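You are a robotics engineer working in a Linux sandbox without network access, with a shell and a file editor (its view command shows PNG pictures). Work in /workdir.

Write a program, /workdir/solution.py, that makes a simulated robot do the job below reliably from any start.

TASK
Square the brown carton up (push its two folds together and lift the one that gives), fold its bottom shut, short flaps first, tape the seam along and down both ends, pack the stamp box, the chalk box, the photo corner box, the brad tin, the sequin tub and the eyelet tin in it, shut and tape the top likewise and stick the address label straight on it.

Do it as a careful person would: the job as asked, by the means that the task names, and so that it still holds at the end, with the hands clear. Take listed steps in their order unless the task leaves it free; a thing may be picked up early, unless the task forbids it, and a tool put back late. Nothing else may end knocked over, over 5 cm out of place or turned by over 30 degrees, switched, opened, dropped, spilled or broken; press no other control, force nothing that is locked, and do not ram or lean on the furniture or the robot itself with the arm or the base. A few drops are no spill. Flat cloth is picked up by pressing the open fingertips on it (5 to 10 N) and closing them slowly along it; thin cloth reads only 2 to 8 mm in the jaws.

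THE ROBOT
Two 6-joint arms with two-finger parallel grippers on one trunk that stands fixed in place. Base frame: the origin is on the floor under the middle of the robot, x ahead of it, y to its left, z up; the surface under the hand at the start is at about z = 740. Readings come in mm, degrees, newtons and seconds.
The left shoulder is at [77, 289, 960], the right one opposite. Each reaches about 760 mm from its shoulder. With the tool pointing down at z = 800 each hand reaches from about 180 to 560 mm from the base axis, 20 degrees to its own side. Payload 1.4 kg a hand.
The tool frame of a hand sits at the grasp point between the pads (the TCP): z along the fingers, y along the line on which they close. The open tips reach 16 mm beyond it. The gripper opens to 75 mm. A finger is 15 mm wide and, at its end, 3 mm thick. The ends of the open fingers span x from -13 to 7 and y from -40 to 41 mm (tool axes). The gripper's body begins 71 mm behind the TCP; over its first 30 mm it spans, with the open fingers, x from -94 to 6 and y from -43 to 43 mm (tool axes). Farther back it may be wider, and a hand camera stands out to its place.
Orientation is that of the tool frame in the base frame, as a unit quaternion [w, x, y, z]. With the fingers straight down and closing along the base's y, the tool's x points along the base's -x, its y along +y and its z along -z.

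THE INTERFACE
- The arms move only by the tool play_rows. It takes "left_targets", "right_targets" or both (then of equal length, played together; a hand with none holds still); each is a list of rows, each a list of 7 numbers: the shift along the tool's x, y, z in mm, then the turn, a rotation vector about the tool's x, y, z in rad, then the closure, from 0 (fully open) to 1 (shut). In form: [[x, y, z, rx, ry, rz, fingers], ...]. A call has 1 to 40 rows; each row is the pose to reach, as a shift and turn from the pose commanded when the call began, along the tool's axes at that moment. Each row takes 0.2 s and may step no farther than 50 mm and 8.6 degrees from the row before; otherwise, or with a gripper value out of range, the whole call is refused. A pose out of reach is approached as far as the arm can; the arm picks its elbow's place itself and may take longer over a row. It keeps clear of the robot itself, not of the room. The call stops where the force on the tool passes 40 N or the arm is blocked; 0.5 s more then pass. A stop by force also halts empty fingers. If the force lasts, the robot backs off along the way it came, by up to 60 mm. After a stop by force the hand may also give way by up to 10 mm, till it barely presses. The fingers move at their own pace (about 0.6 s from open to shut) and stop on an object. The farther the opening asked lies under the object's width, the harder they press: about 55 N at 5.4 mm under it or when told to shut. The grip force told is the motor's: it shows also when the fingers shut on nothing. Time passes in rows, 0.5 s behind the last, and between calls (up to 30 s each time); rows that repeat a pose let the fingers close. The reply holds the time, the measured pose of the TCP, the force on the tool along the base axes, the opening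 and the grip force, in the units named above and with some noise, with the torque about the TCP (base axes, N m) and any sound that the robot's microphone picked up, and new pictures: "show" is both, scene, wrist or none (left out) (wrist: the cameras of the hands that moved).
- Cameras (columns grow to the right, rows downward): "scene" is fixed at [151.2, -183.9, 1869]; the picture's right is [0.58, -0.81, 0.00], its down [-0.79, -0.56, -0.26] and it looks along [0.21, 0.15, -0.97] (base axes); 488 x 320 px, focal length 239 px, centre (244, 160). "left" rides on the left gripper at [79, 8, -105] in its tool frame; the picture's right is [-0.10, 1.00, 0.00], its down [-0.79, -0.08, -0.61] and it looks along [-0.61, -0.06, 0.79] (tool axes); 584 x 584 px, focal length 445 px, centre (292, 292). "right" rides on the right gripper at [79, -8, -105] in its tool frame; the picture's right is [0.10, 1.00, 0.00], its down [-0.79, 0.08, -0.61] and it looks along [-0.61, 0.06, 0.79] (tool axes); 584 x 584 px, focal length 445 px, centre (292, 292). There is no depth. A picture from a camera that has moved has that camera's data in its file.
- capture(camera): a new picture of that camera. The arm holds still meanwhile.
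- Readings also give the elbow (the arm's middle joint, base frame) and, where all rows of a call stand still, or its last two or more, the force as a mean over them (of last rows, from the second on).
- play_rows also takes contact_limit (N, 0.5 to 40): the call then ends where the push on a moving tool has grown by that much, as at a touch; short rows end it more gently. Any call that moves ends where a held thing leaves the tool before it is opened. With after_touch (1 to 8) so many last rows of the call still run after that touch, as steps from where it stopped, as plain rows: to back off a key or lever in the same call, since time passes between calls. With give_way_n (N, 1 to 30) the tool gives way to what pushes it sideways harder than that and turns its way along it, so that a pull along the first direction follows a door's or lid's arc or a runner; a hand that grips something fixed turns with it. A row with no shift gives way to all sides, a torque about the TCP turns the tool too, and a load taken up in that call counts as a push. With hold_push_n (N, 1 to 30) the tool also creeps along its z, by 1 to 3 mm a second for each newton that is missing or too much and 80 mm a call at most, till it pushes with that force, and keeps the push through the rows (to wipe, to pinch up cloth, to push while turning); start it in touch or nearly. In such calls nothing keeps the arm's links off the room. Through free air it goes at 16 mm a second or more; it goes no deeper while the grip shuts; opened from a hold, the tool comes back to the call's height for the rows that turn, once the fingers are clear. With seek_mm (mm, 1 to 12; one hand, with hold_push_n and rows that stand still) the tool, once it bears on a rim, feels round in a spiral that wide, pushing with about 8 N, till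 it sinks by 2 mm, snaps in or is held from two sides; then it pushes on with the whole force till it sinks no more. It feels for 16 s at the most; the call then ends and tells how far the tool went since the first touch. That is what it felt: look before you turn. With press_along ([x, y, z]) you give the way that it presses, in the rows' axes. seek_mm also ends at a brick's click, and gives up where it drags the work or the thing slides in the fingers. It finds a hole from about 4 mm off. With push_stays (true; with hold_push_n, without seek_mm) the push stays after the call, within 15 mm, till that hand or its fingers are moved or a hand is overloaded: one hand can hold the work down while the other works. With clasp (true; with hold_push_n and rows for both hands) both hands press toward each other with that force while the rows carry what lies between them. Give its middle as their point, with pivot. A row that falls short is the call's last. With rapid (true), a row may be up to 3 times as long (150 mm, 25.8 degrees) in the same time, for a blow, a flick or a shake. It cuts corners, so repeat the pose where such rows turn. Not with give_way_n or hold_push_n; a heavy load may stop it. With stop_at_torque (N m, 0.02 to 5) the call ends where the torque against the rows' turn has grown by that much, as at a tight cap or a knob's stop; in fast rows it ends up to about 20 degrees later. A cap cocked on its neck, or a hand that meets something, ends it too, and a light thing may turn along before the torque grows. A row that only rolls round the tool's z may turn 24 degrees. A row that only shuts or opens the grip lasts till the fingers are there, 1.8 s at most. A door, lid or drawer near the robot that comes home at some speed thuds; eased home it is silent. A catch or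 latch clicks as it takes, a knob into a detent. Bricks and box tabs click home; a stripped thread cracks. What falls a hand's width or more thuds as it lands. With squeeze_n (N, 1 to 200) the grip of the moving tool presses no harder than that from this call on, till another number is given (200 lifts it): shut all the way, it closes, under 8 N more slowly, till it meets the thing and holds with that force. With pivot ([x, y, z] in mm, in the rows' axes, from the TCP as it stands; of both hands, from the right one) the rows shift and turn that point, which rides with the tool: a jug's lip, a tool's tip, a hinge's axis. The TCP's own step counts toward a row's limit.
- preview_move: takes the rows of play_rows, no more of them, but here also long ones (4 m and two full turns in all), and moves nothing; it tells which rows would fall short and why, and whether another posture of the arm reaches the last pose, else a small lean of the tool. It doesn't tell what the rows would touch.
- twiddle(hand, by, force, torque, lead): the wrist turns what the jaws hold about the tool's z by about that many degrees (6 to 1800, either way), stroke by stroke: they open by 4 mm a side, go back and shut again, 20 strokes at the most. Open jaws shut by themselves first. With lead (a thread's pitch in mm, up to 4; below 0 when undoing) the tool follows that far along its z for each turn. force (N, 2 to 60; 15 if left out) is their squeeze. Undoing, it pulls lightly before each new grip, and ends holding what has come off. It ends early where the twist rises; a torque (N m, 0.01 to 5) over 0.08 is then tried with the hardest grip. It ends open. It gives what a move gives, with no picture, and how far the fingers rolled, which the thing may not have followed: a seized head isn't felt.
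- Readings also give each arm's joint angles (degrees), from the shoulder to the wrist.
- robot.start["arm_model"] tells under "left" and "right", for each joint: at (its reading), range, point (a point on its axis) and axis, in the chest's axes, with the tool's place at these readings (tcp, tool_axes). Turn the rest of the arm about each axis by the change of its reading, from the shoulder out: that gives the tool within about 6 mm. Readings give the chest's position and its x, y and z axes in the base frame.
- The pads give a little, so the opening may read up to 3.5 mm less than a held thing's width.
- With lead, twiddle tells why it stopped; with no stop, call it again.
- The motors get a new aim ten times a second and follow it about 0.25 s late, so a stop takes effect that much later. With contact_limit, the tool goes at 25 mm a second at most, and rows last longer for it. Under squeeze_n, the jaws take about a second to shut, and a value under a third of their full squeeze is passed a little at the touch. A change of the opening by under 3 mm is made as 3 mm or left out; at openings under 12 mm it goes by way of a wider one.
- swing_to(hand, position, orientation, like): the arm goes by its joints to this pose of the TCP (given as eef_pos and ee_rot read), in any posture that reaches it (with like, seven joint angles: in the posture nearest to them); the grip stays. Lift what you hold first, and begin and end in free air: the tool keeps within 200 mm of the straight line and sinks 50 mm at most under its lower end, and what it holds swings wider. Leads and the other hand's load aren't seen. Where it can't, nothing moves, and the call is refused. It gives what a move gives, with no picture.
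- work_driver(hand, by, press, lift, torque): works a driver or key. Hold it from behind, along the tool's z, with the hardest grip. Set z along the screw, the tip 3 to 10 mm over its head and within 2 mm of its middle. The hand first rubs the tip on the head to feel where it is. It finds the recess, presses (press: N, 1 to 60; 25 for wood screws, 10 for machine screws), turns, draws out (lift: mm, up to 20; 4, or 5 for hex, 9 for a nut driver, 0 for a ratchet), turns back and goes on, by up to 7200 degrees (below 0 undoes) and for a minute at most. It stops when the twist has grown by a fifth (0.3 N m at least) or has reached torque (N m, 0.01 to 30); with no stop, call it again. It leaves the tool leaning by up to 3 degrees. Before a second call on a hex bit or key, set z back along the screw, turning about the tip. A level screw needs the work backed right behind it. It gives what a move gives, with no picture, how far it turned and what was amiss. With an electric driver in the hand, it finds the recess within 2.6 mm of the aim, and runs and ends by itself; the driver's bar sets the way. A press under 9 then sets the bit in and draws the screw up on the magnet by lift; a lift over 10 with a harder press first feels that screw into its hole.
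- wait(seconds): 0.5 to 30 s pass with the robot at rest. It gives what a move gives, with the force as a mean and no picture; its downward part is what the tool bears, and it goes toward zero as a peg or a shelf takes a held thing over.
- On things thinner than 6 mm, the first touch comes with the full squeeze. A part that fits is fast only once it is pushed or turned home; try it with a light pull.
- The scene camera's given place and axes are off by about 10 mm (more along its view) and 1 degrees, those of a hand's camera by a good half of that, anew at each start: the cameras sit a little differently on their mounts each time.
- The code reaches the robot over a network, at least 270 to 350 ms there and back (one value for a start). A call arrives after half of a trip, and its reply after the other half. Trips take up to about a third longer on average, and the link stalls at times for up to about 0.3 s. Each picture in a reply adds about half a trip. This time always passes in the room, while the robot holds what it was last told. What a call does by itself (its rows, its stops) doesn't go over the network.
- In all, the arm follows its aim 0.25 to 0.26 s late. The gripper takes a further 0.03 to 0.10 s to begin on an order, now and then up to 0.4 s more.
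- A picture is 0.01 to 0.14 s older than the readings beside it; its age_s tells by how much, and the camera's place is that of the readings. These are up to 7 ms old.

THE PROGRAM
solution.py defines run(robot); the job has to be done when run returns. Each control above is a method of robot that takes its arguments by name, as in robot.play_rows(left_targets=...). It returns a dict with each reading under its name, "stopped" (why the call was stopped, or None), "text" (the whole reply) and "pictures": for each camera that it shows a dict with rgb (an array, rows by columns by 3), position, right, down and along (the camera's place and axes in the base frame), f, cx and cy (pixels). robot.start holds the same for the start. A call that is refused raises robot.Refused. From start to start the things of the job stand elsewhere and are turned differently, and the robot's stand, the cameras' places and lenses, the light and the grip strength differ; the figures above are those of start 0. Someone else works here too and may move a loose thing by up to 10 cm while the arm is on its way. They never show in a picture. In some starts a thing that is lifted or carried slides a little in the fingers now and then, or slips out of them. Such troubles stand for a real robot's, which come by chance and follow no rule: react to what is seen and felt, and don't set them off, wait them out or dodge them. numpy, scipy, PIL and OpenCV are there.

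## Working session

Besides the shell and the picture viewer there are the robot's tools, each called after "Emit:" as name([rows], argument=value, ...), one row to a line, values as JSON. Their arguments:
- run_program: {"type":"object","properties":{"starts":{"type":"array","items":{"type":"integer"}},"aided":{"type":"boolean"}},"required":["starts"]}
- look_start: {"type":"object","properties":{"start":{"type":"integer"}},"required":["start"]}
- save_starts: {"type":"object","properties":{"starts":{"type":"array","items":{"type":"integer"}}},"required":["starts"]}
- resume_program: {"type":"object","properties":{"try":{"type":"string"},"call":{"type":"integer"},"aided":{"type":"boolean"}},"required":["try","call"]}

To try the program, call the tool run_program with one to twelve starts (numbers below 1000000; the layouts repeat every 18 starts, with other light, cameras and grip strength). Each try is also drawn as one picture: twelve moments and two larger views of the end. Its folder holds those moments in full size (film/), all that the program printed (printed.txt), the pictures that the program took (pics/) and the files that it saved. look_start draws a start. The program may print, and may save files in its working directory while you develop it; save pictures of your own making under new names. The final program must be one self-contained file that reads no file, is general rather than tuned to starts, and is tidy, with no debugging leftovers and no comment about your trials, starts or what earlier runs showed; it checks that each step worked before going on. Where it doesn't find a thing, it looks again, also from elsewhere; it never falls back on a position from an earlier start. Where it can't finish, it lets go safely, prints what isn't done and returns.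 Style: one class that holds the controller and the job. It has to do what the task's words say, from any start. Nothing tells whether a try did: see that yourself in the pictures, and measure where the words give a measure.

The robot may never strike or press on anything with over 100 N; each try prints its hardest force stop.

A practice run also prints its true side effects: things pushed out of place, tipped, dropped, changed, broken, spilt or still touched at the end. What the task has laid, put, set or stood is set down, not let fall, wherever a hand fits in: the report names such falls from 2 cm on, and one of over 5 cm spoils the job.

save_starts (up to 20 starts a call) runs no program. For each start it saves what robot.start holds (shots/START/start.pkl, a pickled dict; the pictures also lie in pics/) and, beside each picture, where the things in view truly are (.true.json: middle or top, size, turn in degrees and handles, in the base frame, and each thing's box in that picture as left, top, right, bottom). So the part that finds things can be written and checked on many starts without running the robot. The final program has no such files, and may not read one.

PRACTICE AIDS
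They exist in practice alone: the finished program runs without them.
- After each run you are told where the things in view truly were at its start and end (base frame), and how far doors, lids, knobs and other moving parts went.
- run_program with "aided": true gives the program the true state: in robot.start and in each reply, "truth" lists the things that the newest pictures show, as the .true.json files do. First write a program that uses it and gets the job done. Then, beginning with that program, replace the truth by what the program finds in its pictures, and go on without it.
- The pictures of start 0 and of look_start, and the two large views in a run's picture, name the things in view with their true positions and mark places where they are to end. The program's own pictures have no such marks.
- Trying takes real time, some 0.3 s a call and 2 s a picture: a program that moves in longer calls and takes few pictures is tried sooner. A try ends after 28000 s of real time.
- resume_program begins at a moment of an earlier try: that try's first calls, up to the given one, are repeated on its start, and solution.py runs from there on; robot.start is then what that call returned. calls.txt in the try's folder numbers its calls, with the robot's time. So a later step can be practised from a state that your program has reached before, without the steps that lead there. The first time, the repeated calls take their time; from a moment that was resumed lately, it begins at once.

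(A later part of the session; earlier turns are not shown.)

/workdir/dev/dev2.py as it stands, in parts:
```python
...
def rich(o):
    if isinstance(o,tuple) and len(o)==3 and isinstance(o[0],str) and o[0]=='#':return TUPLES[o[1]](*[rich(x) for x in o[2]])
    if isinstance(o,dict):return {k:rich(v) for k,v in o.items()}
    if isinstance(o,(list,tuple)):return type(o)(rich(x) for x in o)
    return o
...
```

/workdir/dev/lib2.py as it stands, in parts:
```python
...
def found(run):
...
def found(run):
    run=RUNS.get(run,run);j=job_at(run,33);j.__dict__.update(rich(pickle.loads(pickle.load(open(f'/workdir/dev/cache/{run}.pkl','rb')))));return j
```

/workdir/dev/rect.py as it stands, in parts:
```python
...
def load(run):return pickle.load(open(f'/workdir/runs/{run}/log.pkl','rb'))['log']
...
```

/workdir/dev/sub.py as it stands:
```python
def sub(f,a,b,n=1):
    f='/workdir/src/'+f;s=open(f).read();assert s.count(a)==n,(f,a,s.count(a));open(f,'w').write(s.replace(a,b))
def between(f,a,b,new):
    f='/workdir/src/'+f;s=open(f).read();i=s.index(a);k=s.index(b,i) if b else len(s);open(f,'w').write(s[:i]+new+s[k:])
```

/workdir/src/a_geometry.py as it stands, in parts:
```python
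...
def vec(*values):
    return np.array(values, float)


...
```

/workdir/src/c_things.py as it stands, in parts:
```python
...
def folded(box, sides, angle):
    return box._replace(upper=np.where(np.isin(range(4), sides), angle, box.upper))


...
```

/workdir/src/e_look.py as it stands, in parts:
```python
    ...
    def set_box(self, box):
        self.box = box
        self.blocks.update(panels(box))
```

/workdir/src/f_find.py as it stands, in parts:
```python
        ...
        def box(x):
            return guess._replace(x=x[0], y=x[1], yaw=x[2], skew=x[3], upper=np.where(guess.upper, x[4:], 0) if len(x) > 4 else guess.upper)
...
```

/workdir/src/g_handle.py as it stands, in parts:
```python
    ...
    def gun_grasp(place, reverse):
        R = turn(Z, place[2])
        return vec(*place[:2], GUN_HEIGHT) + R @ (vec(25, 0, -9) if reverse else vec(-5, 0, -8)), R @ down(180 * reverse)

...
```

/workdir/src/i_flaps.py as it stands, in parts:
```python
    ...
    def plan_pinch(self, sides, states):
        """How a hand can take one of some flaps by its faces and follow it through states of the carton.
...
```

```bash
cd /workdir/dev; python3 - <<'E'
from sub import *
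sub('g_handle.py','else vec(-5, 0, -8))','else vec(15, 0, -8))')
E
cat >> lib2.py <<'E'
def dry_at(r,i):
    j=found(r);st,rd,cmd,q=pickle.load(open(f'/workdir/dev/cache/dry{r}_{i}.pkl','rb'));j.__dict__.update(rich(pickle.loads(st)));j.reading=rd;j.robot.r=dict(rd);j.robot.cmd=cmd;j.robot.q=q;return j
E
cat > t6.py <<'E'
exec(open('lib2.py').read())
j=dry_at(10,10);print(j.box)
for x,y,yaw in((392,12,-90),(392,12,-75),(392,12,-60),(392,12,-45),(430,12,-90),(430,12,-60),(370,12,-60)):
    b=j.box._replace(x=x,y=y,yaw=yaw);j.set_box(b);o=[]
    for side in (0,2):
        h,aim,room=j.plan_pinch([side],[folded(b,[side],a) for a in np.linspace(0,45,7)]);o+=[h,round(room),aim(0).p.round()]
    print(x,y,yaw,*o)
E
python3 t6.py; grep -l "crease" e*.py | tr '\n' ' '; cat e16.py | head -30
```

```text
Carton(x=np.float64(392.0), y=np.float64(12.0), yaw=np.float64(-90.0), tipped=array([[1., 0., 0.],
       [0., 1., 0.],
       [0., 0., 1.]]), skew=90.0, upper=array([0., 0., 0., 0.]), lower=array([0., 0., 0., 0.]))
392 12 -90 left -16 [ 409. -100.  974.] left -16 [409. 124. 974.]
392 12 -75 right 6 [421. -96. 974.] right -10 [363. 120. 974.]
392 12 -60 right 36 [448. -85. 974.] right 36 [336. 109. 974.]
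392 12 -45 right 36 [471. -67. 974.] right 36 [313.  91. 974.]
430 12 -90 left -16 [ 447. -100.  974.] left -16 [447. 124. 974.]
430 12 -60 right 36 [486. -85. 974.] right 28 [374. 109. 974.]
370 12 -60 right 36 [426. -85. 974.] right 36 [314. 109. 974.]
e25.py e34.py e35.py e41.py def experiment(j):
    cal10(j);world10(j);del j.blocks['gun']
    j.go('left',A(540,290,850),down(0,12),0,show='both',arcs=True)
    park(j)
    j.go('left',A(350,640,840),down(90,0),0,show='both',arcs=True)
    j.go('left',A(350,670,825),down(90,0),0,show='both',arcs=True)
    j.go('left',A(300,660,810),down(20,0),0,show='both',arcs=True)
    g=truth(j).get('red tape gun');print(g)
```

```bash
cd /workdir; ls -la src dev; wc -l src/*.py
```

```text
dev:
total 129836
drwxr-xr-x  3 agent agent     4096 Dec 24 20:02 .
drwxr-xr-x 10 agent agent     4096 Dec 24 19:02 ..
-rw-r--r--  1 agent agent    60256 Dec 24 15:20 allT.pkl
-rw-r--r--  1 agent agent     1154 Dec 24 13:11 an1.py
-rw-r--r--  1 agent agent     1140 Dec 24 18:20 an10.py
-rw-r--r--  1 agent agent     2695 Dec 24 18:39 an11.py
-rw-r--r--  1 agent agent     1085 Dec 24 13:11 an2.py
-rw-r--r--  1 agent agent     1032 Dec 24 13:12 an3.py
-rw-r--r--  1 agent agent     1678 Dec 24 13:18 an4.py
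-rw-r--r--  1 agent agent      823 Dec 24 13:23 an5.py
-rw-r--r--  1 agent agent      988 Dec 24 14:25 an6.py
-rw-r--r--  1 agent agent      852 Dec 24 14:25 an7.py
-rw-r--r--  1 agent agent     1437 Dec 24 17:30 an8.py
-rw-r--r--  1 agent agent     1666 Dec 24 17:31 an9.py
-rw-r--r--  1 agent agent     2502 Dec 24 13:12 ba1.py
-rw-r--r--  1 agent agent 42005813 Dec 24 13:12 ba10.pkl
-rw-r--r--  1 agent agent     3802 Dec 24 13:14 ba2.py
-rw-r--r--  1 agent agent 42042599 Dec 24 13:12 ba28.pkl
-rw-r--r--  1 agent agent     1560 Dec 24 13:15 ba3.py
-rw-r--r--  1 agent agent 42008247 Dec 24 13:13 ba46.pkl
-rw-r--r--  1 agent agent     2802 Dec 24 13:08 bot0.py
drwxr-xr-x  2 agent agent     4096 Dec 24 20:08 cache
-rw-r--r--  1 agent agent     4969 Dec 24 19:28 dev2.py
-rw-r--r--  1 agent agent     3484 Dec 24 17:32 devlog.py
-rw-r--r--  1 agent agent      859 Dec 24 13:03 e1.py
-rw-r--r--  1 agent agent      665 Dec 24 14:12 e10.py
-rw-r--r--  1 agent agent      115 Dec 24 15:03 e11.py
-rw-r--r--  1 agent agent     1062 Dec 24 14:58 e12.py
-rw-r--r--  1 agent agent      960 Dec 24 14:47 e13.py
-rw-r--r--  1 agent agent      453 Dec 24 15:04 e14.py
-rw-r--r--  1 agent agent     1148 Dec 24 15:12 e15.py
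-rw-r--r--  1 agent agent      387 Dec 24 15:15 e16.py
-rw-r--r--  1 agent agent     1195 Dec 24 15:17 e17.py
-rw-r--r--  1 agent agent      822 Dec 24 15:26 e18.py
-rw-r--r--  1 agent agent      734 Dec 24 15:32 e19.py
-rw-r--r--  1 agent agent     1248 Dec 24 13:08 e2.py
-rw-r--r--  1 agent agent     1088 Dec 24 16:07 e20.py
-rw-r--r--  1 agent agent     1383 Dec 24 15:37 e21.py
-rw-r--r--  1 agent agent      738 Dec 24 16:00 e22.py
-rw-r--r--  1 agent agent      496 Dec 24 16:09 e23.py
-rw-r--r--  1 agent agent      730 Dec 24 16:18 e24.py
-rw-r--r--  1 agent agent      565 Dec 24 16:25 e25.py
-rw-r--r--  1 agent agent     1386 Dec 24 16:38 e26.py
-rw-r--r--  1 agent agent      598 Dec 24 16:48 e27.py
-rw-r--r--  1 agent agent      699 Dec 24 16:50 e28.py
-rw-r--r--  1 agent agent      272 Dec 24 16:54 e29.py
-rw-r--r--  1 agent agent     1001 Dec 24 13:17 e3.py
-rw-r--r--  1 agent agent      852 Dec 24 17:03 e30.py
-rw-r--r--  1 agent agent      547 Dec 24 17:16 e31.py
-rw-r--r--  1 agent agent      280 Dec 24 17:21 e32.py
-rw-r--r--  1 agent agent      231 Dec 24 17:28 e33.py
-rw-r--r--  1 agent agent      740 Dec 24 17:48 e34.py
-rw-r--r--  1 agent agent      547 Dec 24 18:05 e35.py
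-rw-r--r--  1 agent agent      380 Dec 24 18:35 e36.py
-rw-r--r--  1 agent agent      238 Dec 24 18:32 e37.py
-rw-r--r--  1 agent agent      909 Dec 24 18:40 e38.py
-rw-r--r--  1 agent agent     1172 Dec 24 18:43 e39.py
-rw-r--r--  1 agent agent     1563 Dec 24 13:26 e4.py
-rw-r--r--  1 agent agent     1701 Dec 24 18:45 e40.py
-rw-r--r--  1 agent agent      976 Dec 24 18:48 e41.py
-rw-r--r--  1 agent agent     1956 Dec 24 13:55 e5.py
-rw-r--r--  1 agent agent     2246 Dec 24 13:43 e6.py
-rw-r--r--  1 agent agent     1419 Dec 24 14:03 e7.py
-rw-r--r--  1 agent agent     3153 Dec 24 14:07 e8.py
-rw-r--r--  1 agent agent     1833 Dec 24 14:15 e9.py
-rw-r--r--  1 agent agent      595 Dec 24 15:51 film.py
-rw-r--r--  1 agent agent       82 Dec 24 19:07 g1.py
-rw-r--r--  1 agent agent      196 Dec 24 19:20 g2.py
-rw-r--r--  1 agent agent      176 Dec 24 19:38 g3.py
-rw-r--r--  1 agent agent       34 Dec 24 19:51 g4.py
-rw-r--r--  1 agent agent     1150 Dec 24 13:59 k1.py
-rw-r--r--  1 agent agent      725 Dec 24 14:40 k2.py
-rw-r--r--  1 agent agent     1511 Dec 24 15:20 k3.py
-rw-r--r--  1 agent agent     1074 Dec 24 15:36 k4.py
-rw-r--r--  1 agent agent     2510 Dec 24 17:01 k5.py
-rw-r--r--  1 agent agent      875 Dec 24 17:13 k6.py
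-rw-r--r--  1 agent agent     2553 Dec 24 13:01 kin.py
-rw-r--r--  1 agent agent    32153 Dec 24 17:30 lagrows.pkl
-rw-r--r--  1 agent agent     2171 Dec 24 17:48 lib.py
-rw-r--r--  1 agent agent     3492 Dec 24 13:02 lib0.py
-rw-r--r--  1 agent agent     7301 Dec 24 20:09 lib2.py
-rw-r--r--  1 agent agent  2728576 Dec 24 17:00 mask_left.npy
-rw-r--r--  1 agent agent  2728576 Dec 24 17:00 mask_right.npy
-rwxr-xr-x  1 agent agent      152 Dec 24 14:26 mk.sh
-rwxr-xr-x  1 agent agent      131 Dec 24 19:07 mk2.sh
-rw-r--r--  1 agent agent      755 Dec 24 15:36 ov.py
-rw-r--r--  1 agent agent     3991 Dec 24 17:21 p0_head.py
-rw-r--r--  1 agent agent     5141 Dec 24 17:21 p0b_space.py
-rw-r--r--  1 agent agent     3853 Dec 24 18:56 p0c_sight.py
-rw-r--r--  1 agent agent     1190 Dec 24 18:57 p0d_things.py
-rw-r--r--  1 agent agent    12054 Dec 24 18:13 p1_motion.py
-rw-r--r--  1 agent agent   111365 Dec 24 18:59 pv.pkl
-rw-r--r--  1 agent agent     1372 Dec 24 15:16 rect.py
-rw-r--r--  1 agent agent      616 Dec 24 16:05 sc.py
-rw-r--r--  1 agent agent      278 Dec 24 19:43 sub.py
-rw-r--r--  1 agent agent      372 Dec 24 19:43 t1.py
-rw-r--r--  1 agent agent     1873 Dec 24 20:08 t2.py
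-rw-r--r--  1 agent agent      343 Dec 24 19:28 t3.py
-rw-r--r--  1 agent agent      360 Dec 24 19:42 t4.py
-rw-r--r--  1 agent agent     1356 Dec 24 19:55 t5.py
-rw-r--r--  1 agent agent      393 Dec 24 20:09 t6.py
-rw-r--r--  1 agent agent      290 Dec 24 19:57 t7.py
-rw-r--r--  1 agent agent      987 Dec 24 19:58 t8.py
-rw-r--r--  1 agent agent      653 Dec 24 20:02 t9.py
-rw-r--r--  1 agent agent     1005 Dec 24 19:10 t_find.py
-rw-r--r--  1 agent agent      747 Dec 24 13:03 tile.py
-rw-r--r--  1 agent agent   233385 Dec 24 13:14 true10.pkl
-rw-r--r--  1 agent agent   209971 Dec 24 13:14 true28.pkl
-rw-r--r--  1 agent agent   240346 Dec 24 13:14 true46.pkl
-rw-r--r--  1 agent agent      559 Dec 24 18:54 v0.py
-rw-r--r--  1 agent agent     1250 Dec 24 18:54 v1.py
-rw-r--r--  1 agent agent      922 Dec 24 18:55 v2.py
-rw-r--r--  1 agent agent     4517 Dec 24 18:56 v3.py
-rw-r--r--  1 agent agent     1518 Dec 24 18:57 v4.py
-rw-r--r--  1 agent agent     3124 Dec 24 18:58 v5.py
-rw-r--r--  1 agent agent     1892 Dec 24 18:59 v6.py
-rw-r--r--  1 agent agent     4485 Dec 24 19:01 v7.py
-rw-r--r--  1 agent agent     1052 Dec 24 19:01 v8.py
-rw-r--r--  1 agent agent     1230 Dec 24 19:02 w0.py
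-rw-r--r--  1 agent agent     4175 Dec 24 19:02 w1.py
-rw-r--r--  1 agent agent     2297 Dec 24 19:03 w2.py
-rw-r--r--  1 agent agent    12835 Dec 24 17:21 x0.py
-rw-r--r--  1 agent agent     6881 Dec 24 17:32 x1.py
-rw-r--r--  1 agent agent     5777 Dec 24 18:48 x2.py

src:
total 132
drwxr-xr-x  2 agent agent  4096 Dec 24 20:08 .
drwxr-xr-x 10 agent agent  4096 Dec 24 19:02 ..
-rw-r--r--  1 agent agent 11986 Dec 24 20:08 a_geometry.py
-rw-r--r--  1 agent agent  4277 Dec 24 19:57 b_sight.py
-rw-r--r--  1 agent agent  6466 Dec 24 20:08 c_things.py
-rw-r--r--  1 agent agent 13967 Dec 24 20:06 d_motion.py
-rw-r--r--  1 agent agent 12379 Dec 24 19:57 e_look.py
-rw-r--r--  1 agent agent  5731 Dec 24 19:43 f_find.py
-rw-r--r--  1 agent agent 12741 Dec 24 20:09 g_handle.py
-rw-r--r--  1 agent agent  8429 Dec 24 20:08 h_carton.py
-rw-r--r--  1 agent agent  6962 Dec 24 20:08 i_flaps.py
-rw-r--r--  1 agent agent  6395 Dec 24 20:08 j_tape.py
-rw-r--r--  1 agent agent  1003 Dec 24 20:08 k_pack.py
-rw-r--r--  1 agent agent  4028 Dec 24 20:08 l_label.py
-rw-r--r--  1 agent agent  2824 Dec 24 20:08 y_job.py
  302 src/a_geometry.py
   77 src/b_sight.py
  137 src/c_things.py
  266 src/d_motion.py
  204 src/e_look.py
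   99 src/f_find.py
  231 src/g_handle.py
  146 src/h_carton.py
  126 src/i_flaps.py
  102 src/j_tape.py
   23 src/k_pack.py
   67 src/l_label.py
   48 src/y_job.py
 1828 total
```

```bash
cd /workdir; cat src/a_geometry.py src/c_things.py
```

```text
"""Erects, packs, tapes and labels a carton with two soft arms."""
from collections import namedtuple
from copy import copy
from functools import lru_cache
from itertools import product

import cv2
import numpy as np
from scipy import ndimage
from scipy.spatial.distance import cdist
from scipy.spatial.transform import Rotation

# Lengths are in mm, forces in N and angles in degrees; only the joints' angles are in rad.
HANDS = ("left", "right")
OTHER = {"left": "right", "right": "left"}
SIDE = {"left": 1, "right": -1}
X, Y, Z = np.eye(3)
TABLE = 740.0


def vec(*values):
    return np.array(values, float)


def unit(v):
    return v / np.linalg.norm(v)


def cross(a, b):
    return a[..., [1, 2, 0]] * b[..., [2, 0, 1]] - a[..., [2, 0, 1]] * b[..., [1, 2, 0]]


def sin(degrees):
    return np.sin(np.radians(degrees))


def cos(degrees):
    return np.cos(np.radians(degrees))


def heading(degrees):
    return vec(cos(degrees), sin(degrees), 0)


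def wrap(degrees, period=360.0):
    return (degrees + period / 2) % period - period / 2


def turn(axis, degrees=1.0):
    """The rotation about an axis, by the axis' length times the angle."""
    return cv2.Rodrigues(np.radians(axis * degrees))[0]


def rotvec(R):
    return Rotation.from_matrix(R).as_rotvec()


def angle_between(Ra, Rb):
    return np.degrees(np.linalg.norm(rotvec(Ra @ Rb.T)))


def frame(z, x):
    """Axes with the given z and an x as near as can be to the one given."""
    z = unit(z)
    x = unit(x - z * (x @ z))
    return np.column_stack([x, cross(z, x), z])


def down(yaw=0.0, tilt=0.0, side=0.0):
    """Fingers down, then swung left by side, forward by tilt and turned by yaw."""
    return turn(Z, yaw) @ turn(-Y, tilt) @ turn(X, side) @ np.diag([-1.0, 1.0, -1.0])


def climb(score, start, spread, random, rounds=12, size=30):
    """The best parameters that a shrinking cloud of random tries finds, and their score."""
    best = middle = np.array(start, float)
    top, spread = score(best), np.array(spread, float)
    for _ in range(rounds):
        tries = middle + spread * random.standard_normal((size, len(best)))
        scores = np.array([score(t) for t in tries])
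        elite = tries[np.argsort(-scores)[:size // 5]]
        if scores.max() > top:
            best, top = elite[0], scores.max()
        spread = 0.5 * spread + 0.425 * np.sqrt(((elite - middle) ** 2).mean(axis=0))
        middle = (elite.sum(axis=0) + best) / (len(elite) + 1)
    return best, top


def roomiest(options, rooms, enough=30.0):
    """Of (cost, option) pairs, the option whose least room, up to enough, outweighs its cost most; and that room."""
    best, top, best_room = None, -np.inf, -np.inf
    for cost, option in sorted(options, key=lambda pair: pair[0]):
        least, worth = enough, enough - cost
        for room in rooms(option) if worth > top else ():
            least = min(least, room)
            worth = min(least, 6 * least - 20) - cost
            if worth <= top:
                break
        if worth > top:
            best, top, best_room = option, worth, least
    return best, best_room


def settle(misses, start, leeway, scales):
    """Parameters that shrink the misses, with ever less regard for far ones, each within its leeway of the start."""
    x = start = np.array(start, float)
    stiffness = 1 / np.array(leeway, float) ** 2
    for scale in scales:
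        miss = misses(x)
        slopes = np.array([(misses(x + 0.01 * step) - miss) / 0.01 for step in np.eye(len(x))])
        weighted = slopes / (1 + (miss / scale) ** 2) ** 2
        x = x - np.linalg.solve(weighted @ slopes.T + np.diag(stiffness), weighted @ miss + stiffness * (x - start))
    return x


# ------------------------------------------------------------------------ the arms

# An arm stands on a base with axes of its own, and its joints truly stand off their readings by zero.
# The joints are the base's yaw, three pitches, and the wrist's yaw and roll.
Arm = namedtuple("Arm", "base axes zero")
RATED = {hand: Arm(vec(60, 300 * SIDE[hand], 960), np.eye(3), np.zeros(6)) for hand in HANDS}
SHOULDER_OUT, UPPER_ARM, FOREARM, WRIST_LINK = 20.0, 264.0, vec(245, 60), 74.0
TCP_FROM_WRIST = vec(44, 0, 166.3)
JOINT_RANGE = np.radians([[-148, 148], [-88, 118], [-88, 85], [-88, 88], [-88, 88], [-118, 118]])
TOOL_AT_ZERO = np.column_stack([-Z, Y, X])
FINGERTIP, LOWER_TIP = vec(0, 0, 16), vec(0, -30, 16)


def spin(axis, rad):
    c, s = np.cos(rad), np.sin(rad)
    i, j = (axis + 1) % 3, (axis + 2) % 3
    R = np.eye(3)
    R[i, i] = R[j, j] = c
    R[j, i], R[i, j] = s, -s
    return R


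def forward(arm, q):
    """The TCP's position, the tool's axes, and each joint's point and axis."""
    q = q + arm.zero
    R1 = arm.axes @ spin(2, q[0])
    R2, R3, R4 = (R1 @ spin(1, pitch) for pitch in np.cumsum(q[1:4]))
    R5 = R4 @ spin(2, q[4])
    R = R5 @ spin(0, q[5]) @ TOOL_AT_ZERO
    shoulder = arm.base + R1[:, 0] * SHOULDER_OUT
    elbow = shoulder + R2[:, 2] * UPPER_ARM
    bend = elbow + R3[:, ::2] @ FOREARM
    wrist = bend + R4[:, 0] * WRIST_LINK
    points = np.array([arm.base, shoulder, elbow, bend, wrist, wrist])
    axes = np.array([R1[:, 2], R1[:, 1], R1[:, 1], R1[:, 1], R4[:, 2], R5[:, 0]])
    return wrist + R @ TCP_FROM_WRIST, R, points, axes


def joint_room(q):
    return np.degrees(min((q - JOINT_RANGE[:, 0]).min(), (JOINT_RANGE[:, 1] - q).min()))


def inverse(arm, p, R):
    """Joint angles for a pose, and the room to the nearest limit in degrees (below 0: out of reach)."""
    w = (p - R @ TCP_FROM_WRIST - arm.base) @ arm.axes
    bearing = np.arctan2(w[1], w[0])
    local = spin(2, -bearing) @ arm.axes.T @ R @ TOOL_AT_ZERO.T
    yaw = np.arcsin(min(1.0, max(-1.0, local[1, 0])))
    pitch = (np.arctan2(-local[2, 0], local[0, 0]) + np.pi / 2) % (2 * np.pi) - np.pi / 2
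    roll = np.arctan2(-local[1, 2], local[1, 1])
    out = np.hypot(w[0], w[1]) - SHOULDER_OUT - WRIST_LINK * np.cos(pitch)
    up = w[2] + WRIST_LINK * np.sin(pitch)
    fore, span = np.hypot(*FOREARM), np.hypot(out, up)
    bend = np.arccos(min(1.0, max(-1.0, (span ** 2 - UPPER_ARM ** 2 - fore ** 2) / (2 * UPPER_ARM * fore))))
    shoulder = np.arctan2(out, up) - np.arctan2(fore * np.sin(bend), UPPER_ARM + fore * np.cos(bend))
    elbow = bend - np.arctan2(*FOREARM)
    q = vec(bearing, shoulder, elbow, pitch - shoulder - elbow, yaw, roll) - arm.zero
    return q, min(joint_room(q), (UPPER_ARM + fore - 4 - span) / 2)


def torques(arm, q, point, force):
    """What a force at a point of the tool does to the joints, in N mm."""
    p, R, points, axes = forward(arm, q)
    return (cross(p + R @ point - points, force) * axes).sum(axis=1)


def opening(width):
    """The closure that opens the fingers to a width."""
    return max(0.0, 1 - width / 75)


def tip_at(point, R):
    """The TCP's position that puts the shut fingertips at a point."""
    return point - R @ FINGERTIP


# ---------------------------------------------------------------------- free space

# A solid that the arms keep clear of: its middle, its axes and half of its size along them.
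Block = namedtuple("Block", "centre axes half")
ROBOT_BLOCKS = [Block(vec(0, 0, 860), np.eye(3), vec(155, 420, 32)), Block(vec(0, 0, 1300), np.eye(3), vec(45, 45, 500))]
CUBE = np.array(list(product((-1.0, 1.0), repeat=3)))
NO_BALLS = np.zeros((0, 4))


def corners(block):
    return block.centre + (CUBE * block.half) @ block.axes.T


def stacked(blocks):
    return Block(*(np.array(field) for field in zip(*blocks)))


ROBOT = stacked(ROBOT_BLOCKS)


def moved(balls, p, R):
    return np.column_stack([p + balls[:, :3] @ R.T, balls[:, 3]])


@lru_cache(maxsize=None)
def hand_balls(grip):
    """The gripper as balls (x, y, z, radius) in the tool frame."""
    finger = [(1, 0, 11, 5), (-5, 1, -3, 8), (-4, 2, -22, 10), (-24, 2, -22, 10), (-6, 6, -42, 12),
              (-30, 6, -42, 12), (-52, 7, -48, 11)] + [(x, 16, -62, 9) for x in (-87, -66, -45, -24, -2)]
    balls = [(x, side * (37.5 * (1 - grip) + out), z, r) for side in (-1, 1) for x, out, z, r in finger]
    balls += [(x, y, -78, 15) for x in (-8, -44, -80) for y in (-28, 0, 28)] + [(-80, 0, -103, 15)]
    balls += [(-44, 0, z, 30) for z in (-105, -135, -166)] + [(x, 0, -123, 8) for x in (5, 25, 45, 65)]
    return np.array(balls + [(86, 8, -118, 15), (86, -8, -118, 15)], float)


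def arm_balls(arm, q, tool_balls):
    """Balls in the base frame that stand for an arm and what its tool carries."""
    p, R, points, axes = forward(arm, q)
    _, shoulder, elbow, bend, wrist, _ = points
    fore = bend - elbow
    knee = elbow + FOREARM[1] * (FOREARM[1] * fore + FOREARM[0] * cross(fore, axes[2])) / (fore @ fore)
    centres = np.vstack([wrist + 40 * axes[4], wrist + 75 * axes[4], (wrist + bend) / 2,
                         knee + np.outer(np.arange(7) / 6, bend - knee),
                         shoulder + np.outer((0.4, 0.6, 0.8, 1.0), elbow - shoulder)])
    return np.vstack([moved(tool_balls, p, R), np.column_stack([centres, [31] * 2 + [35] * 12])])


def gap_to_blocks(balls, blocks):
    """The least distance between the balls and the stacked blocks; below 0 where they overlap."""
    out = np.abs((balls[:, :3] - blocks.centre[:, None]) @ blocks.axes) - blocks.half[:, None]
    distance = np.sqrt((np.maximum(out, 0) ** 2).sum(axis=2)) + np.minimum(out.max(axis=2), 0)
    return (distance - balls[:, 3]).min()


def gap_between(a, b):
    return (cdist(a[:, :3], b[:, :3]) - a[:, 3:] - b[:, 3]).min()


def gap_to_robot(arm, balls):
    """How clear an arm's balls are of the robot's body, and its hand of its own shoulder and upper arm."""
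    upper = np.vstack([balls[-4:] + [0, 0, 0, 15], [*(arm.base + 15 * X), 62]])
    return min(gap_to_blocks(balls, ROBOT), gap_between(balls[:-14], upper))


def find_way(start, goal, gap, random, margin=22.0):
    """Joint angles that lead from start to goal with room to spare, by two trees that grow together."""
    reach = np.array([450.0, 450, 350, 250, 200, 110])
    ends = [(q, gap(q) - 2) for q in (start, goal)]

    def span(a, b):
        return np.linalg.norm((a - b) * reach, axis=-1)

    def advance(a, b):
        """The farthest free place on the straight way from a to b."""
        count = int(span(a, b) / 14) + 1
        for i in range(1, count + 1):
            q = a + (b - a) * i / count
            if gap(q) < min([margin] + [room + 0.2 * span(q, end) for end, room in ends]):
                return a + (b - a) * (i - 1) / count
        return b

    if advance(start, goal) is goal:
        return [start, goal]
    trees = [[[start]], [[goal]]]
    for attempt in range(1500):
        spread = random.uniform(0.05, 0.7)
        target = start + (goal - start) * random.choice([0, random.random(), 1]) + random.normal(0, spread, 6)
        target = np.clip(target, JOINT_RANGE[:, 0] + 0.08, JOINT_RANGE[:, 1] - 0.08)
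        target[2] = max(target[2], -1.0)
        branches = []
        for tree in trees[::1 if attempt % 2 else -1]:
            branch = tree[np.argmin(span(np.array([b[-1] for b in tree]), target))]
            wanted, target = target, advance(branch[-1], target)
            branches.append(branch + [target])
            if span(branch[-1], target) > 1:
                tree.append(branches[-1])
        if target is wanted:
            first, second = branches[::1 if attempt % 2 else -1]
            way = first + second[-2::-1]
            for _ in range(60):
                i = random.integers(len(way) - 2)
                k = random.integers(i + 1, len(way) - 1)
                a, b = (way[n] + random.random() * (way[n + 1] - way[n]) for n in (i, k))
                if advance(a, b) is b:
                    way = way[:i + 1] + [a, b] + way[k + 1:]
            short = [start]
            while len(way) > 1:
                way = way[next((k for k in range(len(way) - 1, 1, -1) if advance(way[0], way[k]) is way[k]), 1):]
                short.append(way[0])
            return short
    return None


# -------------------------------------------------------------------------- things

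def cuboid(*spans):
    return np.array(list(product(*spans)), float)


def drum(x, y, radius, low, high):
    return np.array([vec(x, y, z) + radius * heading(a) for a in range(0, 360, 15) for z in (low, high)])


def placed(parts, x, y, yaw=0.0, z=0.0):
    R = turn(Z, yaw)
    return [part @ R.T + [x, y, z] for part in parts]


# Colours: the least and the most strength of the tint, and its direction with a tolerance.
COLOURS = {"mat": (26, 120, 200, 20), "wood": (12, 29, 300, 28), "card": (30.5, 50, 303, 13), "tape": (50, 190, 301, 11),
           "blue": (35, 190, 127, 20), "purple": (35, 190, 60, 18), "lime": (45, 190, 235, 13), "pink": (30, 90, 19, 13),
           "orange": (66, 190, 303, 9), "yellow": (62, 190, 283, 8), "red": (60, 190, 350, 14)}
MAT_TINT = vec(-56, -20.5)
MAT_TOP, MAT_HALF = 741.0, vec(159.5, 219.7)
EDGE_BEFORE_MAT, WALL_BESIDE_MAT = 190.0, 580.0

# An item's slot lies along and across the carton's seam. The hand that brings it there faces that way along the seam,
# with that tilt, and holds it so far behind its middle.
Item = namedtuple("Item", "colour size slot facing tilt behind")
ITEMS = {"stamp box": Item("blue", vec(78, 46, 30), (-66, 40), 180, 28, 20),
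         "chalk box": Item("purple", vec(72, 50, 22), (-68, -26), 180, 28, 20),
         "photo corner box": Item("lime", vec(62, 40, 34), (6, -26), 0, 8, 0),
         "brad tin": Item("orange", vec(52, 52, 24), (66, 40), 0, 40, 0),
         "sequin tub": Item("pink", vec(44, 44, 38), (6, 40), 0, 8, 0),
         "eyelet tin": Item("yellow", vec(48, 48, 30), (68, -30), 0, 42, 0)}


def is_round(name):
    return ITEMS[name].size[0] == ITEMS[name].size[1]


def item_balls(name):
    half = ITEMS[name].size / 2 - 6
    rim = [half[0] * heading(a)[:2] for a in range(0, 360, 30)] if is_round(name) else cuboid((-1, 0, 1), (-1, 1)) * half[:2]
    return np.array([(x, y, z, 6) for x, y in rim for z in (-half[2], half[2])])


# The tape gun's own frame has its origin in the handle's middle; it lies on its side, with x toward the roller.
GUN_HEIGHT = TABLE + 29
ROLL, ROLLER, GUN_MIDDLE = vec(130, 27, 0), vec(235, -32.5, 0), vec(93.5, 18, 0)
GUN_PARTS = [cuboid((-59, 69), (-10, 10), (-15, 15)), drum(*ROLL[:2], 54, -25, 25)]
GUN_BALLS = np.array([(x, 0, 0, 20) for x in (-45, -15, 15, 45)]
                     + [(*(ROLL + 30 * heading(a))[:2], z, 27) for a in range(0, 360, 45) for z in (-8, 8)]
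                     + [(x, y, z, r) for x, y, r in ((235, -32.5, 14), (222, -15, 11), (205, -12, 18)) for z in (-17, 0, 17)])
GUN_WEIGHT = (4.5, vec(90, 12, 0))

LABEL_HALF, FEEDER_HALF = vec(57, 38), vec(59, 60, 37.5)
LABEL_HEIGHT, FEEDER_BEHIND_LABEL = TABLE + 75, 26.0
LABEL_BALLS = np.array([(x, y, z, 12) for x, z in ((20, 0), (45, -10), (65, -25), (80, -45)) for y in (-28, 0, 28)])
LEAFLET_LEAN, LEAFLET_HALF = 25.0, vec(30, 210, 146)

# The carton: where its middle is, which way its seam runs, how it is tipped (a rotation), the angle between
# its walls, and by how much the flaps at its upper and at its lower end are folded in.
Carton = namedtuple("Carton", "x y yaw tipped skew upper lower")
STANDING, ON_SIDE, ON_END = np.eye(3), turn(X, 90), turn(Y, 90)
OPEN, SHUT, FLAT_SKEW, FLAT_SIZE = np.zeros(4), np.full(4, 90.0), 2.0, vec(262, 380)
HINGE_UP, FLAP, CARTON_FLOOR = vec(47, 51, 47, 51), 80.0, MAT_TOP + 8


def panels(box):
    """A carton's walls and flaps as blocks. Its sides count from the seam's far end to the left; even ones are short."""
    lean = 80 * heading(box.skew)
    folds = np.array([110 * X - lean, 110 * X + lean, -110 * X + lean, -110 * X - lean])
    spans = np.roll(folds, -1, axis=0) - folds
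    blocks = {}
    for side, half in enumerate((80, 110, 80, 110)):
        along = spans[side] / (2 * half)
        out = vec(along[1], -along[0], 0)
        middle = folds[side] + half * along + 2 * out
        blocks[f"wall {side}"] = Block(middle, np.array([out, along, Z]).T, vec(2, half, HINGE_UP[side]))
        for name, up, angle in (("upper", Z, box.upper[side]), ("lower", -Z, box.lower[side])):
            c, s = cos(angle), sin(angle)
            axes = np.array([c * out + s * up, along, c * up - s * out]).T
            blocks[f"{name} {side}"] = Block(middle + HINGE_UP[side] * up + FLAP / 2 * axes[:, 2], axes, vec(2, half - 4, FLAP / 2))
    R = turn(Z, box.yaw) @ box.tipped
    depth = max(np.abs(R[2] @ b.axes) @ b.half - R[2] @ b.centre for b in blocks.values())
    middle = vec(box.x, box.y, MAT_TOP + depth)
    return {"box " + name: Block(middle + R @ b.centre, R @ b.axes, b.half) for name, b in blocks.items()}


def carton_parts(box):
    """The carton's outline as convex parts."""
    points = {name: corners(block) for name, block in panels(box).items()}
    body = [name for name in points if "wall" in name or getattr(box, name.split()[1])[int(name[-1])] > 89]
    return [np.vstack([points.pop(name) for name in body])] + list(points.values())


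def middle_of(box):
    blocks = panels(box)
    return (blocks["box wall 0"].centre + blocks["box wall 2"].centre) / 2


def folded(box, sides, angle):
    return box._replace(upper=np.where(np.isin(range(4), sides), angle, box.upper))


def facing(box, yaw):
    """The same standing carton, told with that end of its seam as the far one which points more nearly a given way."""
    near = yaw + wrap(box.yaw - yaw, 180)
    places = 2 * (cos(near - box.yaw) < 0)
    return box._replace(yaw=near, upper=np.roll(box.upper, places), lower=np.roll(box.lower, places))


def top_of(box):
    return middle_of(box) + 53 * Z


def yaw_of(block):
    return np.degrees(np.arctan2(block.axes[1, 0], block.axes[0, 0]))


def leaflet_block(x, y, yaw):
    axes = turn(Z, yaw) @ turn(Y, LEAFLET_LEAN)
    return Block(vec(x, y, TABLE) + axes @ (LEAFLET_HALF * [1, 0, 1]), axes, LEAFLET_HALF)


def gun_block(x, y, yaw):
    return Block(vec(x, y, GUN_HEIGHT) + turn(Z, yaw) @ GUN_MIDDLE, turn(Z, yaw), vec(154, 63, 29))


def gun_place(block):
    return vec(*(block.centre - block.axes @ GUN_MIDDLE)[:2], yaw_of(block))


def footprint_balls(block):
    """Points along the rim of a block that lies flat, at the height of the table."""
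    rim = [(a, b, 0) for a, b in cuboid(np.linspace(-1, 1, 9), np.linspace(-1, 1, 9)) if max(abs(a), abs(b)) == 1]
    return np.array([(x, y, TABLE + 10, 0) for x, y, _ in block.centre + (rim * block.half) @ block.axes.T])
```

```bash
cd /workdir; cat src/d_motion.py
```

```text
# ---------------------------------------------------------------------- the joints

# A joint comes to rest behind its command, and yields to a load in its servo and in its gear (N mm per rad).
FRICTION_LAG = np.radians([0.28, 0.05, 1.05, 1.2, 1.0, 0.85])
DROOP = np.radians([0.0, -0.17, -0.18, 0.0, 0.0, 0.0])
BACKLASH = np.radians([0.12, 0.1, 0.04, 0.19, 0.2, 0.13])
SERVO_STIFFNESS = vec(80, 80, 80, 10, 10, 10) * 1000
GEAR_STIFFNESS = vec(570, 570, 570, 130, 130, 130) * 1000
LONGEST_LEAD = 62.0
NO_PUSH = np.zeros(3)

# What a hand is told: the TCP's place and axes, the closure, and the force that it is to exert.
Aim = namedtuple("Aim", "p R grip push", defaults=(None,) * 4)
# What a hand holds, in the tool frame: the thing's own origin and axes, its balls, its weight and where that acts.
Held = namedtuple("Held", "name width origin axes balls weight centre")
NOTHING = Held(None, 0.0, np.zeros(3), np.eye(3), NO_BALLS, 0.0, np.zeros(3))


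def lag_limit(q):
    """How far a command leads a moving joint; the shoulder's friction grows with the arm's reach."""
    lever = 5.4 * UPPER_ARM * np.sin(q[1]) + 3.7 * (FOREARM @ [np.cos(q[1] + q[2]), np.sin(q[1] + q[2])] + 20)
    return FRICTION_LAG + BACKLASH + np.radians([0, abs(lever) / 1000, 0, 0, 0, 0])


class Trouble(Exception):
    """A step of the job has failed."""


class Job:
    """The controller of both arms and the steps of the job."""

    def __init__(self, robot):
        self.robot = robot
        self.reading = dict(robot.start)
        self.random = np.random.default_rng(0)
        self.arm = dict(RATED)
        self.command = {hand: self.joints(hand) for hand in HANDS}
        self.lag = {hand: np.zeros(6) for hand in HANDS}
        self.trim = {hand: np.zeros(6) for hand in HANDS}
        self.held = {hand: NOTHING for hand in HANDS}
        self.contact = {hand: FINGERTIP for hand in HANDS}
        self.aim = {hand: Aim(*self.pose(hand), 0.0, NO_PUSH) for hand in HANDS}
        self.blocks = {"table": Block(vec(500, 0, TABLE - 100), np.eye(3), vec(900, 1500, 100))}
        self.mount, self.blind, self.cast = {}, {}, {}
        self.doubts = []
        self.mat = self.box = self.gun_home = self.label = None

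    # ---------------------------------------------------------------- readings

    def read_pose(self, hand):
        w, x, y, z = self.reading[hand + "_ee_rot"]
        return vec(*self.reading[hand + "_eef_pos"]), Rotation.from_quat([x, y, z, w]).as_matrix()

    def joints(self, hand):
        """The motors' angles; the tool's pose tells them more finely than their own readings."""
        q = inverse(RATED[hand], *self.read_pose(hand))[0]
        told = np.array(self.reading[hand + "_joint angles"])[[0, 1, 3, 4, 5, 6]] - [0, 0, 90, 0, 90, 0]
        told = np.radians(told * ([-1, 1, 1, 1, 1, -1] if hand == "left" else [1, 1, 1, 1, -1, 1]))
        return q if np.abs(q - told).max() < 0.004 else told

    def flex(self, hand, q):
        """How far the links sag behind the motors under their own weight and a held thing's."""
        weight, centre = self.held[hand][-2:]
        own = torques(RATED[hand], q, vec(-20, 0, -90), -8 * Z) * [0, 0, 0, 1, 1, 1] + [0, 9000 * np.sin(q[1]), 0, 0, 0, 0]
        return (own + torques(RATED[hand], q, centre, -weight * Z)) / GEAR_STIFFNESS

    def links(self, hand):
        q = self.joints(hand)
        return q + self.flex(hand, q) - BACKLASH * np.clip(self.lag[hand] / lag_limit(q), -1, 1)

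    def pose(self, hand):
        """Where the tool truly is, as far as the calibration tells."""
        return forward(self.arm[hand], self.links(hand))[:2]

    def touch_point(self, hand):
        p, R = self.pose(hand)
        return p + R @ self.contact[hand]

    def miss(self, hand):
        """From where the tool's point of contact is aimed to where it is."""
        aim = self.aim[hand]
        return self.touch_point(hand) - aim.p - aim.R @ self.contact[hand]

    def width(self, hand):
        return self.reading[hand + "_width"]

    def heard(self, sound):
        return any(sound in line for line in self.reading["text"].splitlines() if line.startswith("heard"))

    def note(self, reply):
        self.reading.update(reply)
        return reply

    def pause(self, seconds):
        for _ in range(int(np.ceil(seconds / 30))):
            self.note(self.robot.wait(seconds=min(seconds, 30)))

    # ------------------------------------------------------------------ motion

    def give(self, hand, q, lag, push):
        """The share of a push for which the command may lead the tool without counting as blocked, and that lead."""
        p, _, points, axes = forward(self.arm[hand], q)
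        shares, shift = np.linspace(1, 0, 21), torques(self.arm[hand], q, self.contact[hand], push) / SERVO_STIFFNESS
        lengths = np.linalg.norm((lag + np.outer(shares, shift)) @ cross(axes, p - points), axis=1)
        share = shares[np.argmax(lengths < LONGEST_LEAD + 3.3 * np.linalg.norm(push))]
        return share, share * shift

    def lead(self, hand, q, lag, push):
        """The command that brings the links to q against their friction, the held load and a push."""
        weight, centre = self.held[hand][-2:]
        bear = torques(self.arm[hand], q, centre, weight * Z) / SERVO_STIFFNESS
        return q - self.flex(hand, q) + lag + DROOP + self.trim[hand] + bear + self.give(hand, q, lag, push)[1]

    def anchor(self, hand):
        """Takes the place where a free hand has come to rest as its aim, so that the next move makes up for the miss."""
        q = self.links(hand)
        self.aim[hand] = Aim(*self.pose(hand), *self.aim[hand][2:])
        miss = self.command[hand] - self.lead(hand, q, self.lag[hand], self.aim[hand].push)
        self.trim[hand] = np.clip(self.trim[hand] + miss, -0.03, 0.03)

    def adopt(self, hand, command):
        self.command[hand] = command
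        self.lag[hand] = np.clip(command - self.joints(hand), -lag_limit(command), lag_limit(command))
        self.trim[hand] = np.zeros(6)
        self.aim[hand] = Aim(*self.pose(hand), self.aim[hand].grip, NO_PUSH)

    def commands(self, hand, path):
        """The command, the lag and the aim of each row of a path, after those of the present."""
        arm, lag = self.arm[hand], self.lag[hand]
        rows, before = [(self.command[hand], lag, self.aim[hand])], inverse(arm, *self.aim[hand][:2])[0]
        for aim in path:
            q, room = inverse(arm, aim.p, aim.R)
            if room < -2 or gap_to_robot(arm, arm_balls(arm, q, hand_balls(aim.grip))) < -3:
                raise Trouble(f"the {hand} hand cannot reach {np.round(aim.p)}")
            lag = np.clip(lag + 5 * (q - before), -lag_limit(q), lag_limit(q))
            rows.append((np.clip(self.lead(hand, q, lag, aim.push), *(JOINT_RANGE + [0.01, -0.01]).T), lag, aim))
            before = q
        return rows

    @staticmethod
    def split_long_rows(rows):
        split = {hand: own[:1] for hand, own in rows.items()}
        for i in range(1, len(next(iter(rows.values())))):
            parts = 1
            for hand, own in rows.items():
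                (pa, Ra), (pb, Rb) = (forward(RATED[hand], own[k][0])[:2] for k in (i - 1, i))
                parts = max(parts, int(max(np.linalg.norm(pb - pa) / 47, angle_between(Ra, Rb) / 8.1)) + 1)
            for (hand, own), k in product(rows.items(), range(1, parts + 1)):
                split[hand].append((own[i - 1][0] + (own[i][0] - own[i - 1][0]) * k / parts, *own[i][1:]))
        return split

    def play(self, paths, **options):
        """Plays aims, one a row, leading each joint by its friction and its load."""
        rows = self.split_long_rows({hand: self.commands(hand, path) for hand, path in paths.items()})
        for first in range(1, len(next(iter(rows.values()))), 40):
            targets = {}
            for hand, own in rows.items():
                p0, R0 = forward(RATED[hand], self.command[hand])[:2]
                poses = [(*forward(RATED[hand], command)[:2], aim.grip) for command, _, aim in own[first:first + 40]]
                targets[hand + "_targets"] = [[*(p - p0) @ R0, *rotvec(R0.T @ R), grip] for p, R, grip in poses]
            try:
                reply = self.note(self.robot.play_rows(**targets, **options))
            except self.robot.Refused as refusal:
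                raise Trouble(f"a move was refused ({refusal})")
            stop = reply["stopped"] or "out of reach" in reply["text"] and "a pose was out of reach"
            for hand, own in rows.items():
                played = own[first - 1:first + 40]
                self.command[hand], self.lag[hand], self.aim[hand] = played[-1]
                if stop:
                    self.recover_command(hand, played)
            if stop:
                for hand in HANDS if "now the measured one" in reply["text"] else ():
                    self.adopt(hand, self.joints(hand))
                raise Trouble(f"a move was stopped ({stop})")

    def recover_command(self, hand, played):
        """After a stop the command lies on the rows' line, as far along as the tool got."""
        here = self.read_pose(hand)

        def distance(row):
            p, R = forward(RATED[hand], row[0])[:2]
            return np.hypot(np.linalg.norm(p - here[0]), angle_between(R, here[1]))
        line = [(a[0] + part * (b[0] - a[0]), b[2]) for a, b in zip(played, played[1:]) for part in np.linspace(0, 1, 25)]
        command, self.aim[hand] = min(line, key=distance)
        self.adopt(hand, command)

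    def move(self, ways, speed=150.0, rest=1, arcs=False, exact=False, **options):
        """Moves each hand through its waypoints (the fields of Aim; None keeps a value), all hands together.

        The way between two waypoints is straight, or with arcs straight in the joints' angles.
        With exact, the hands begin in free air and make up for what they have missed so far.
        """
        for hand in ways if exact else ():
            self.anchor(hand)
        now, paths = {hand: self.aim[hand] for hand in ways}, {hand: [] for hand in ways}
        for i in range(max(len(way) for way in ways.values())):
            goal, steps = {}, 1
            for hand, way in ways.items():
                a = now[hand]
                b = goal[hand] = Aim(*(old if new is None else new for old, new in zip(a, Aim(*way[min(i, len(way) - 1)]))))
                length = max(np.linalg.norm(b.p - a.p), 5 * angle_between(b.R, a.R) * min(1.0, speed / 100))
                steps = max(steps, int(np.ceil(max(length / (0.2 * speed), np.linalg.norm(b.push - a.push) / 3))))
            for hand in ways:
                a, b, arm = now[hand], goal[hand], self.arm[hand]
                qa, qb, twist = inverse(arm, a.p, a.R)[0], inverse(arm, b.p, b.R)[0], np.degrees(rotvec(b.R @ a.R.T))
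                for part in np.arange(1, steps + 1) / steps:
                    straight = a.p + part * (b.p - a.p), turn(twist, part) @ a.R
                    pose = forward(arm, qa + part * (qb - qa))[:2] if arcs and part < 1 else straight
                    paths[hand].append(Aim(*pose, b.grip, a.push + part * (b.push - a.push)))
            now = goal
        self.play({hand: path + path[-1:] * rest for hand, path in paths.items()}, **options)

    def go(self, hand, *waypoints, **options):
        self.move({hand: waypoints}, **options)

    def both(self, *stages, **options):
        """Moves the hands together through stages, each of which holds the left one's aim and the right one's."""
        self.move(dict(zip(HANDS, zip(*stages))), **options)

    def grip(self, hand, closure, **options):
        self.go(hand, Aim(grip=closure), rest=5, **options)

    # -------------------------------------------------------------- free space

    def body(self, hand):
        aim = self.aim[hand]
        tool = np.vstack([hand_balls(aim.grip), self.held[hand].balls])
        return arm_balls(self.arm[hand], inverse(self.arm[hand], aim.p, aim.R)[0], tool)

    def obstacles(self, ignore=()):
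        return stacked([block for name, block in self.blocks.items() if not name.startswith(ignore)])

    def gauge(self, hand, grip, ignore=(), alone=False):
        """A function of a hand's joint angles that tells how clear it is of all things and, unless alone, of the other arm."""
        own, theirs = np.vstack([hand_balls(grip), self.held[hand].balls]), self.body(OTHER[hand])
        blocks = self.obstacles(ignore)

        def gap(q):
            balls = arm_balls(self.arm[hand], q, own)
            return min(gap_to_blocks(balls, blocks), gap_to_robot(self.arm[hand], balls), np.inf if alone else gap_between(balls, theirs) - 15)
        return gap

    def room(self, hand, grip, ignore=(), alone=False):
        """A function of a hand's pose that tells the room around it; below 0 where it touches or is out of reach."""
        gap = self.gauge(hand, grip, ignore, alone)

        def room(p, R, *_):
            q, reach = inverse(self.arm[hand], p, R)
            return min(gap(q), 3 * reach) if reach > 0 else 3 * reach - 10
        return room

    def travel(self, hand, p, R, grip=None, speed=200.0):
        """Takes a hand through free air to a pose, round whatever is in the way; its fingers open only there."""
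        arm, now = self.arm[hand], self.aim[hand]
        grip = now.grip if grip is None else grip
        start, (goal, reach) = inverse(arm, now.p, now.R)[0], inverse(arm, p, R)
        if reach < 0:
            raise Trouble(f"the {hand} hand cannot reach {np.round(p)}")
        way = find_way(start, goal, self.gauge(hand, now.grip), self.random)
        if way is None:
            raise Trouble(f"the {hand} hand finds no way to {np.round(p)}")
        self.trim[hand] = np.zeros(6)
        waypoints = [Aim(*forward(arm, q)[:2], max(grip, now.grip), NO_PUSH) for q in way[1:]]
        self.go(hand, *waypoints, Aim(grip=grip), speed=speed, rest=4 if grip < now.grip else 2, arcs=True)
```

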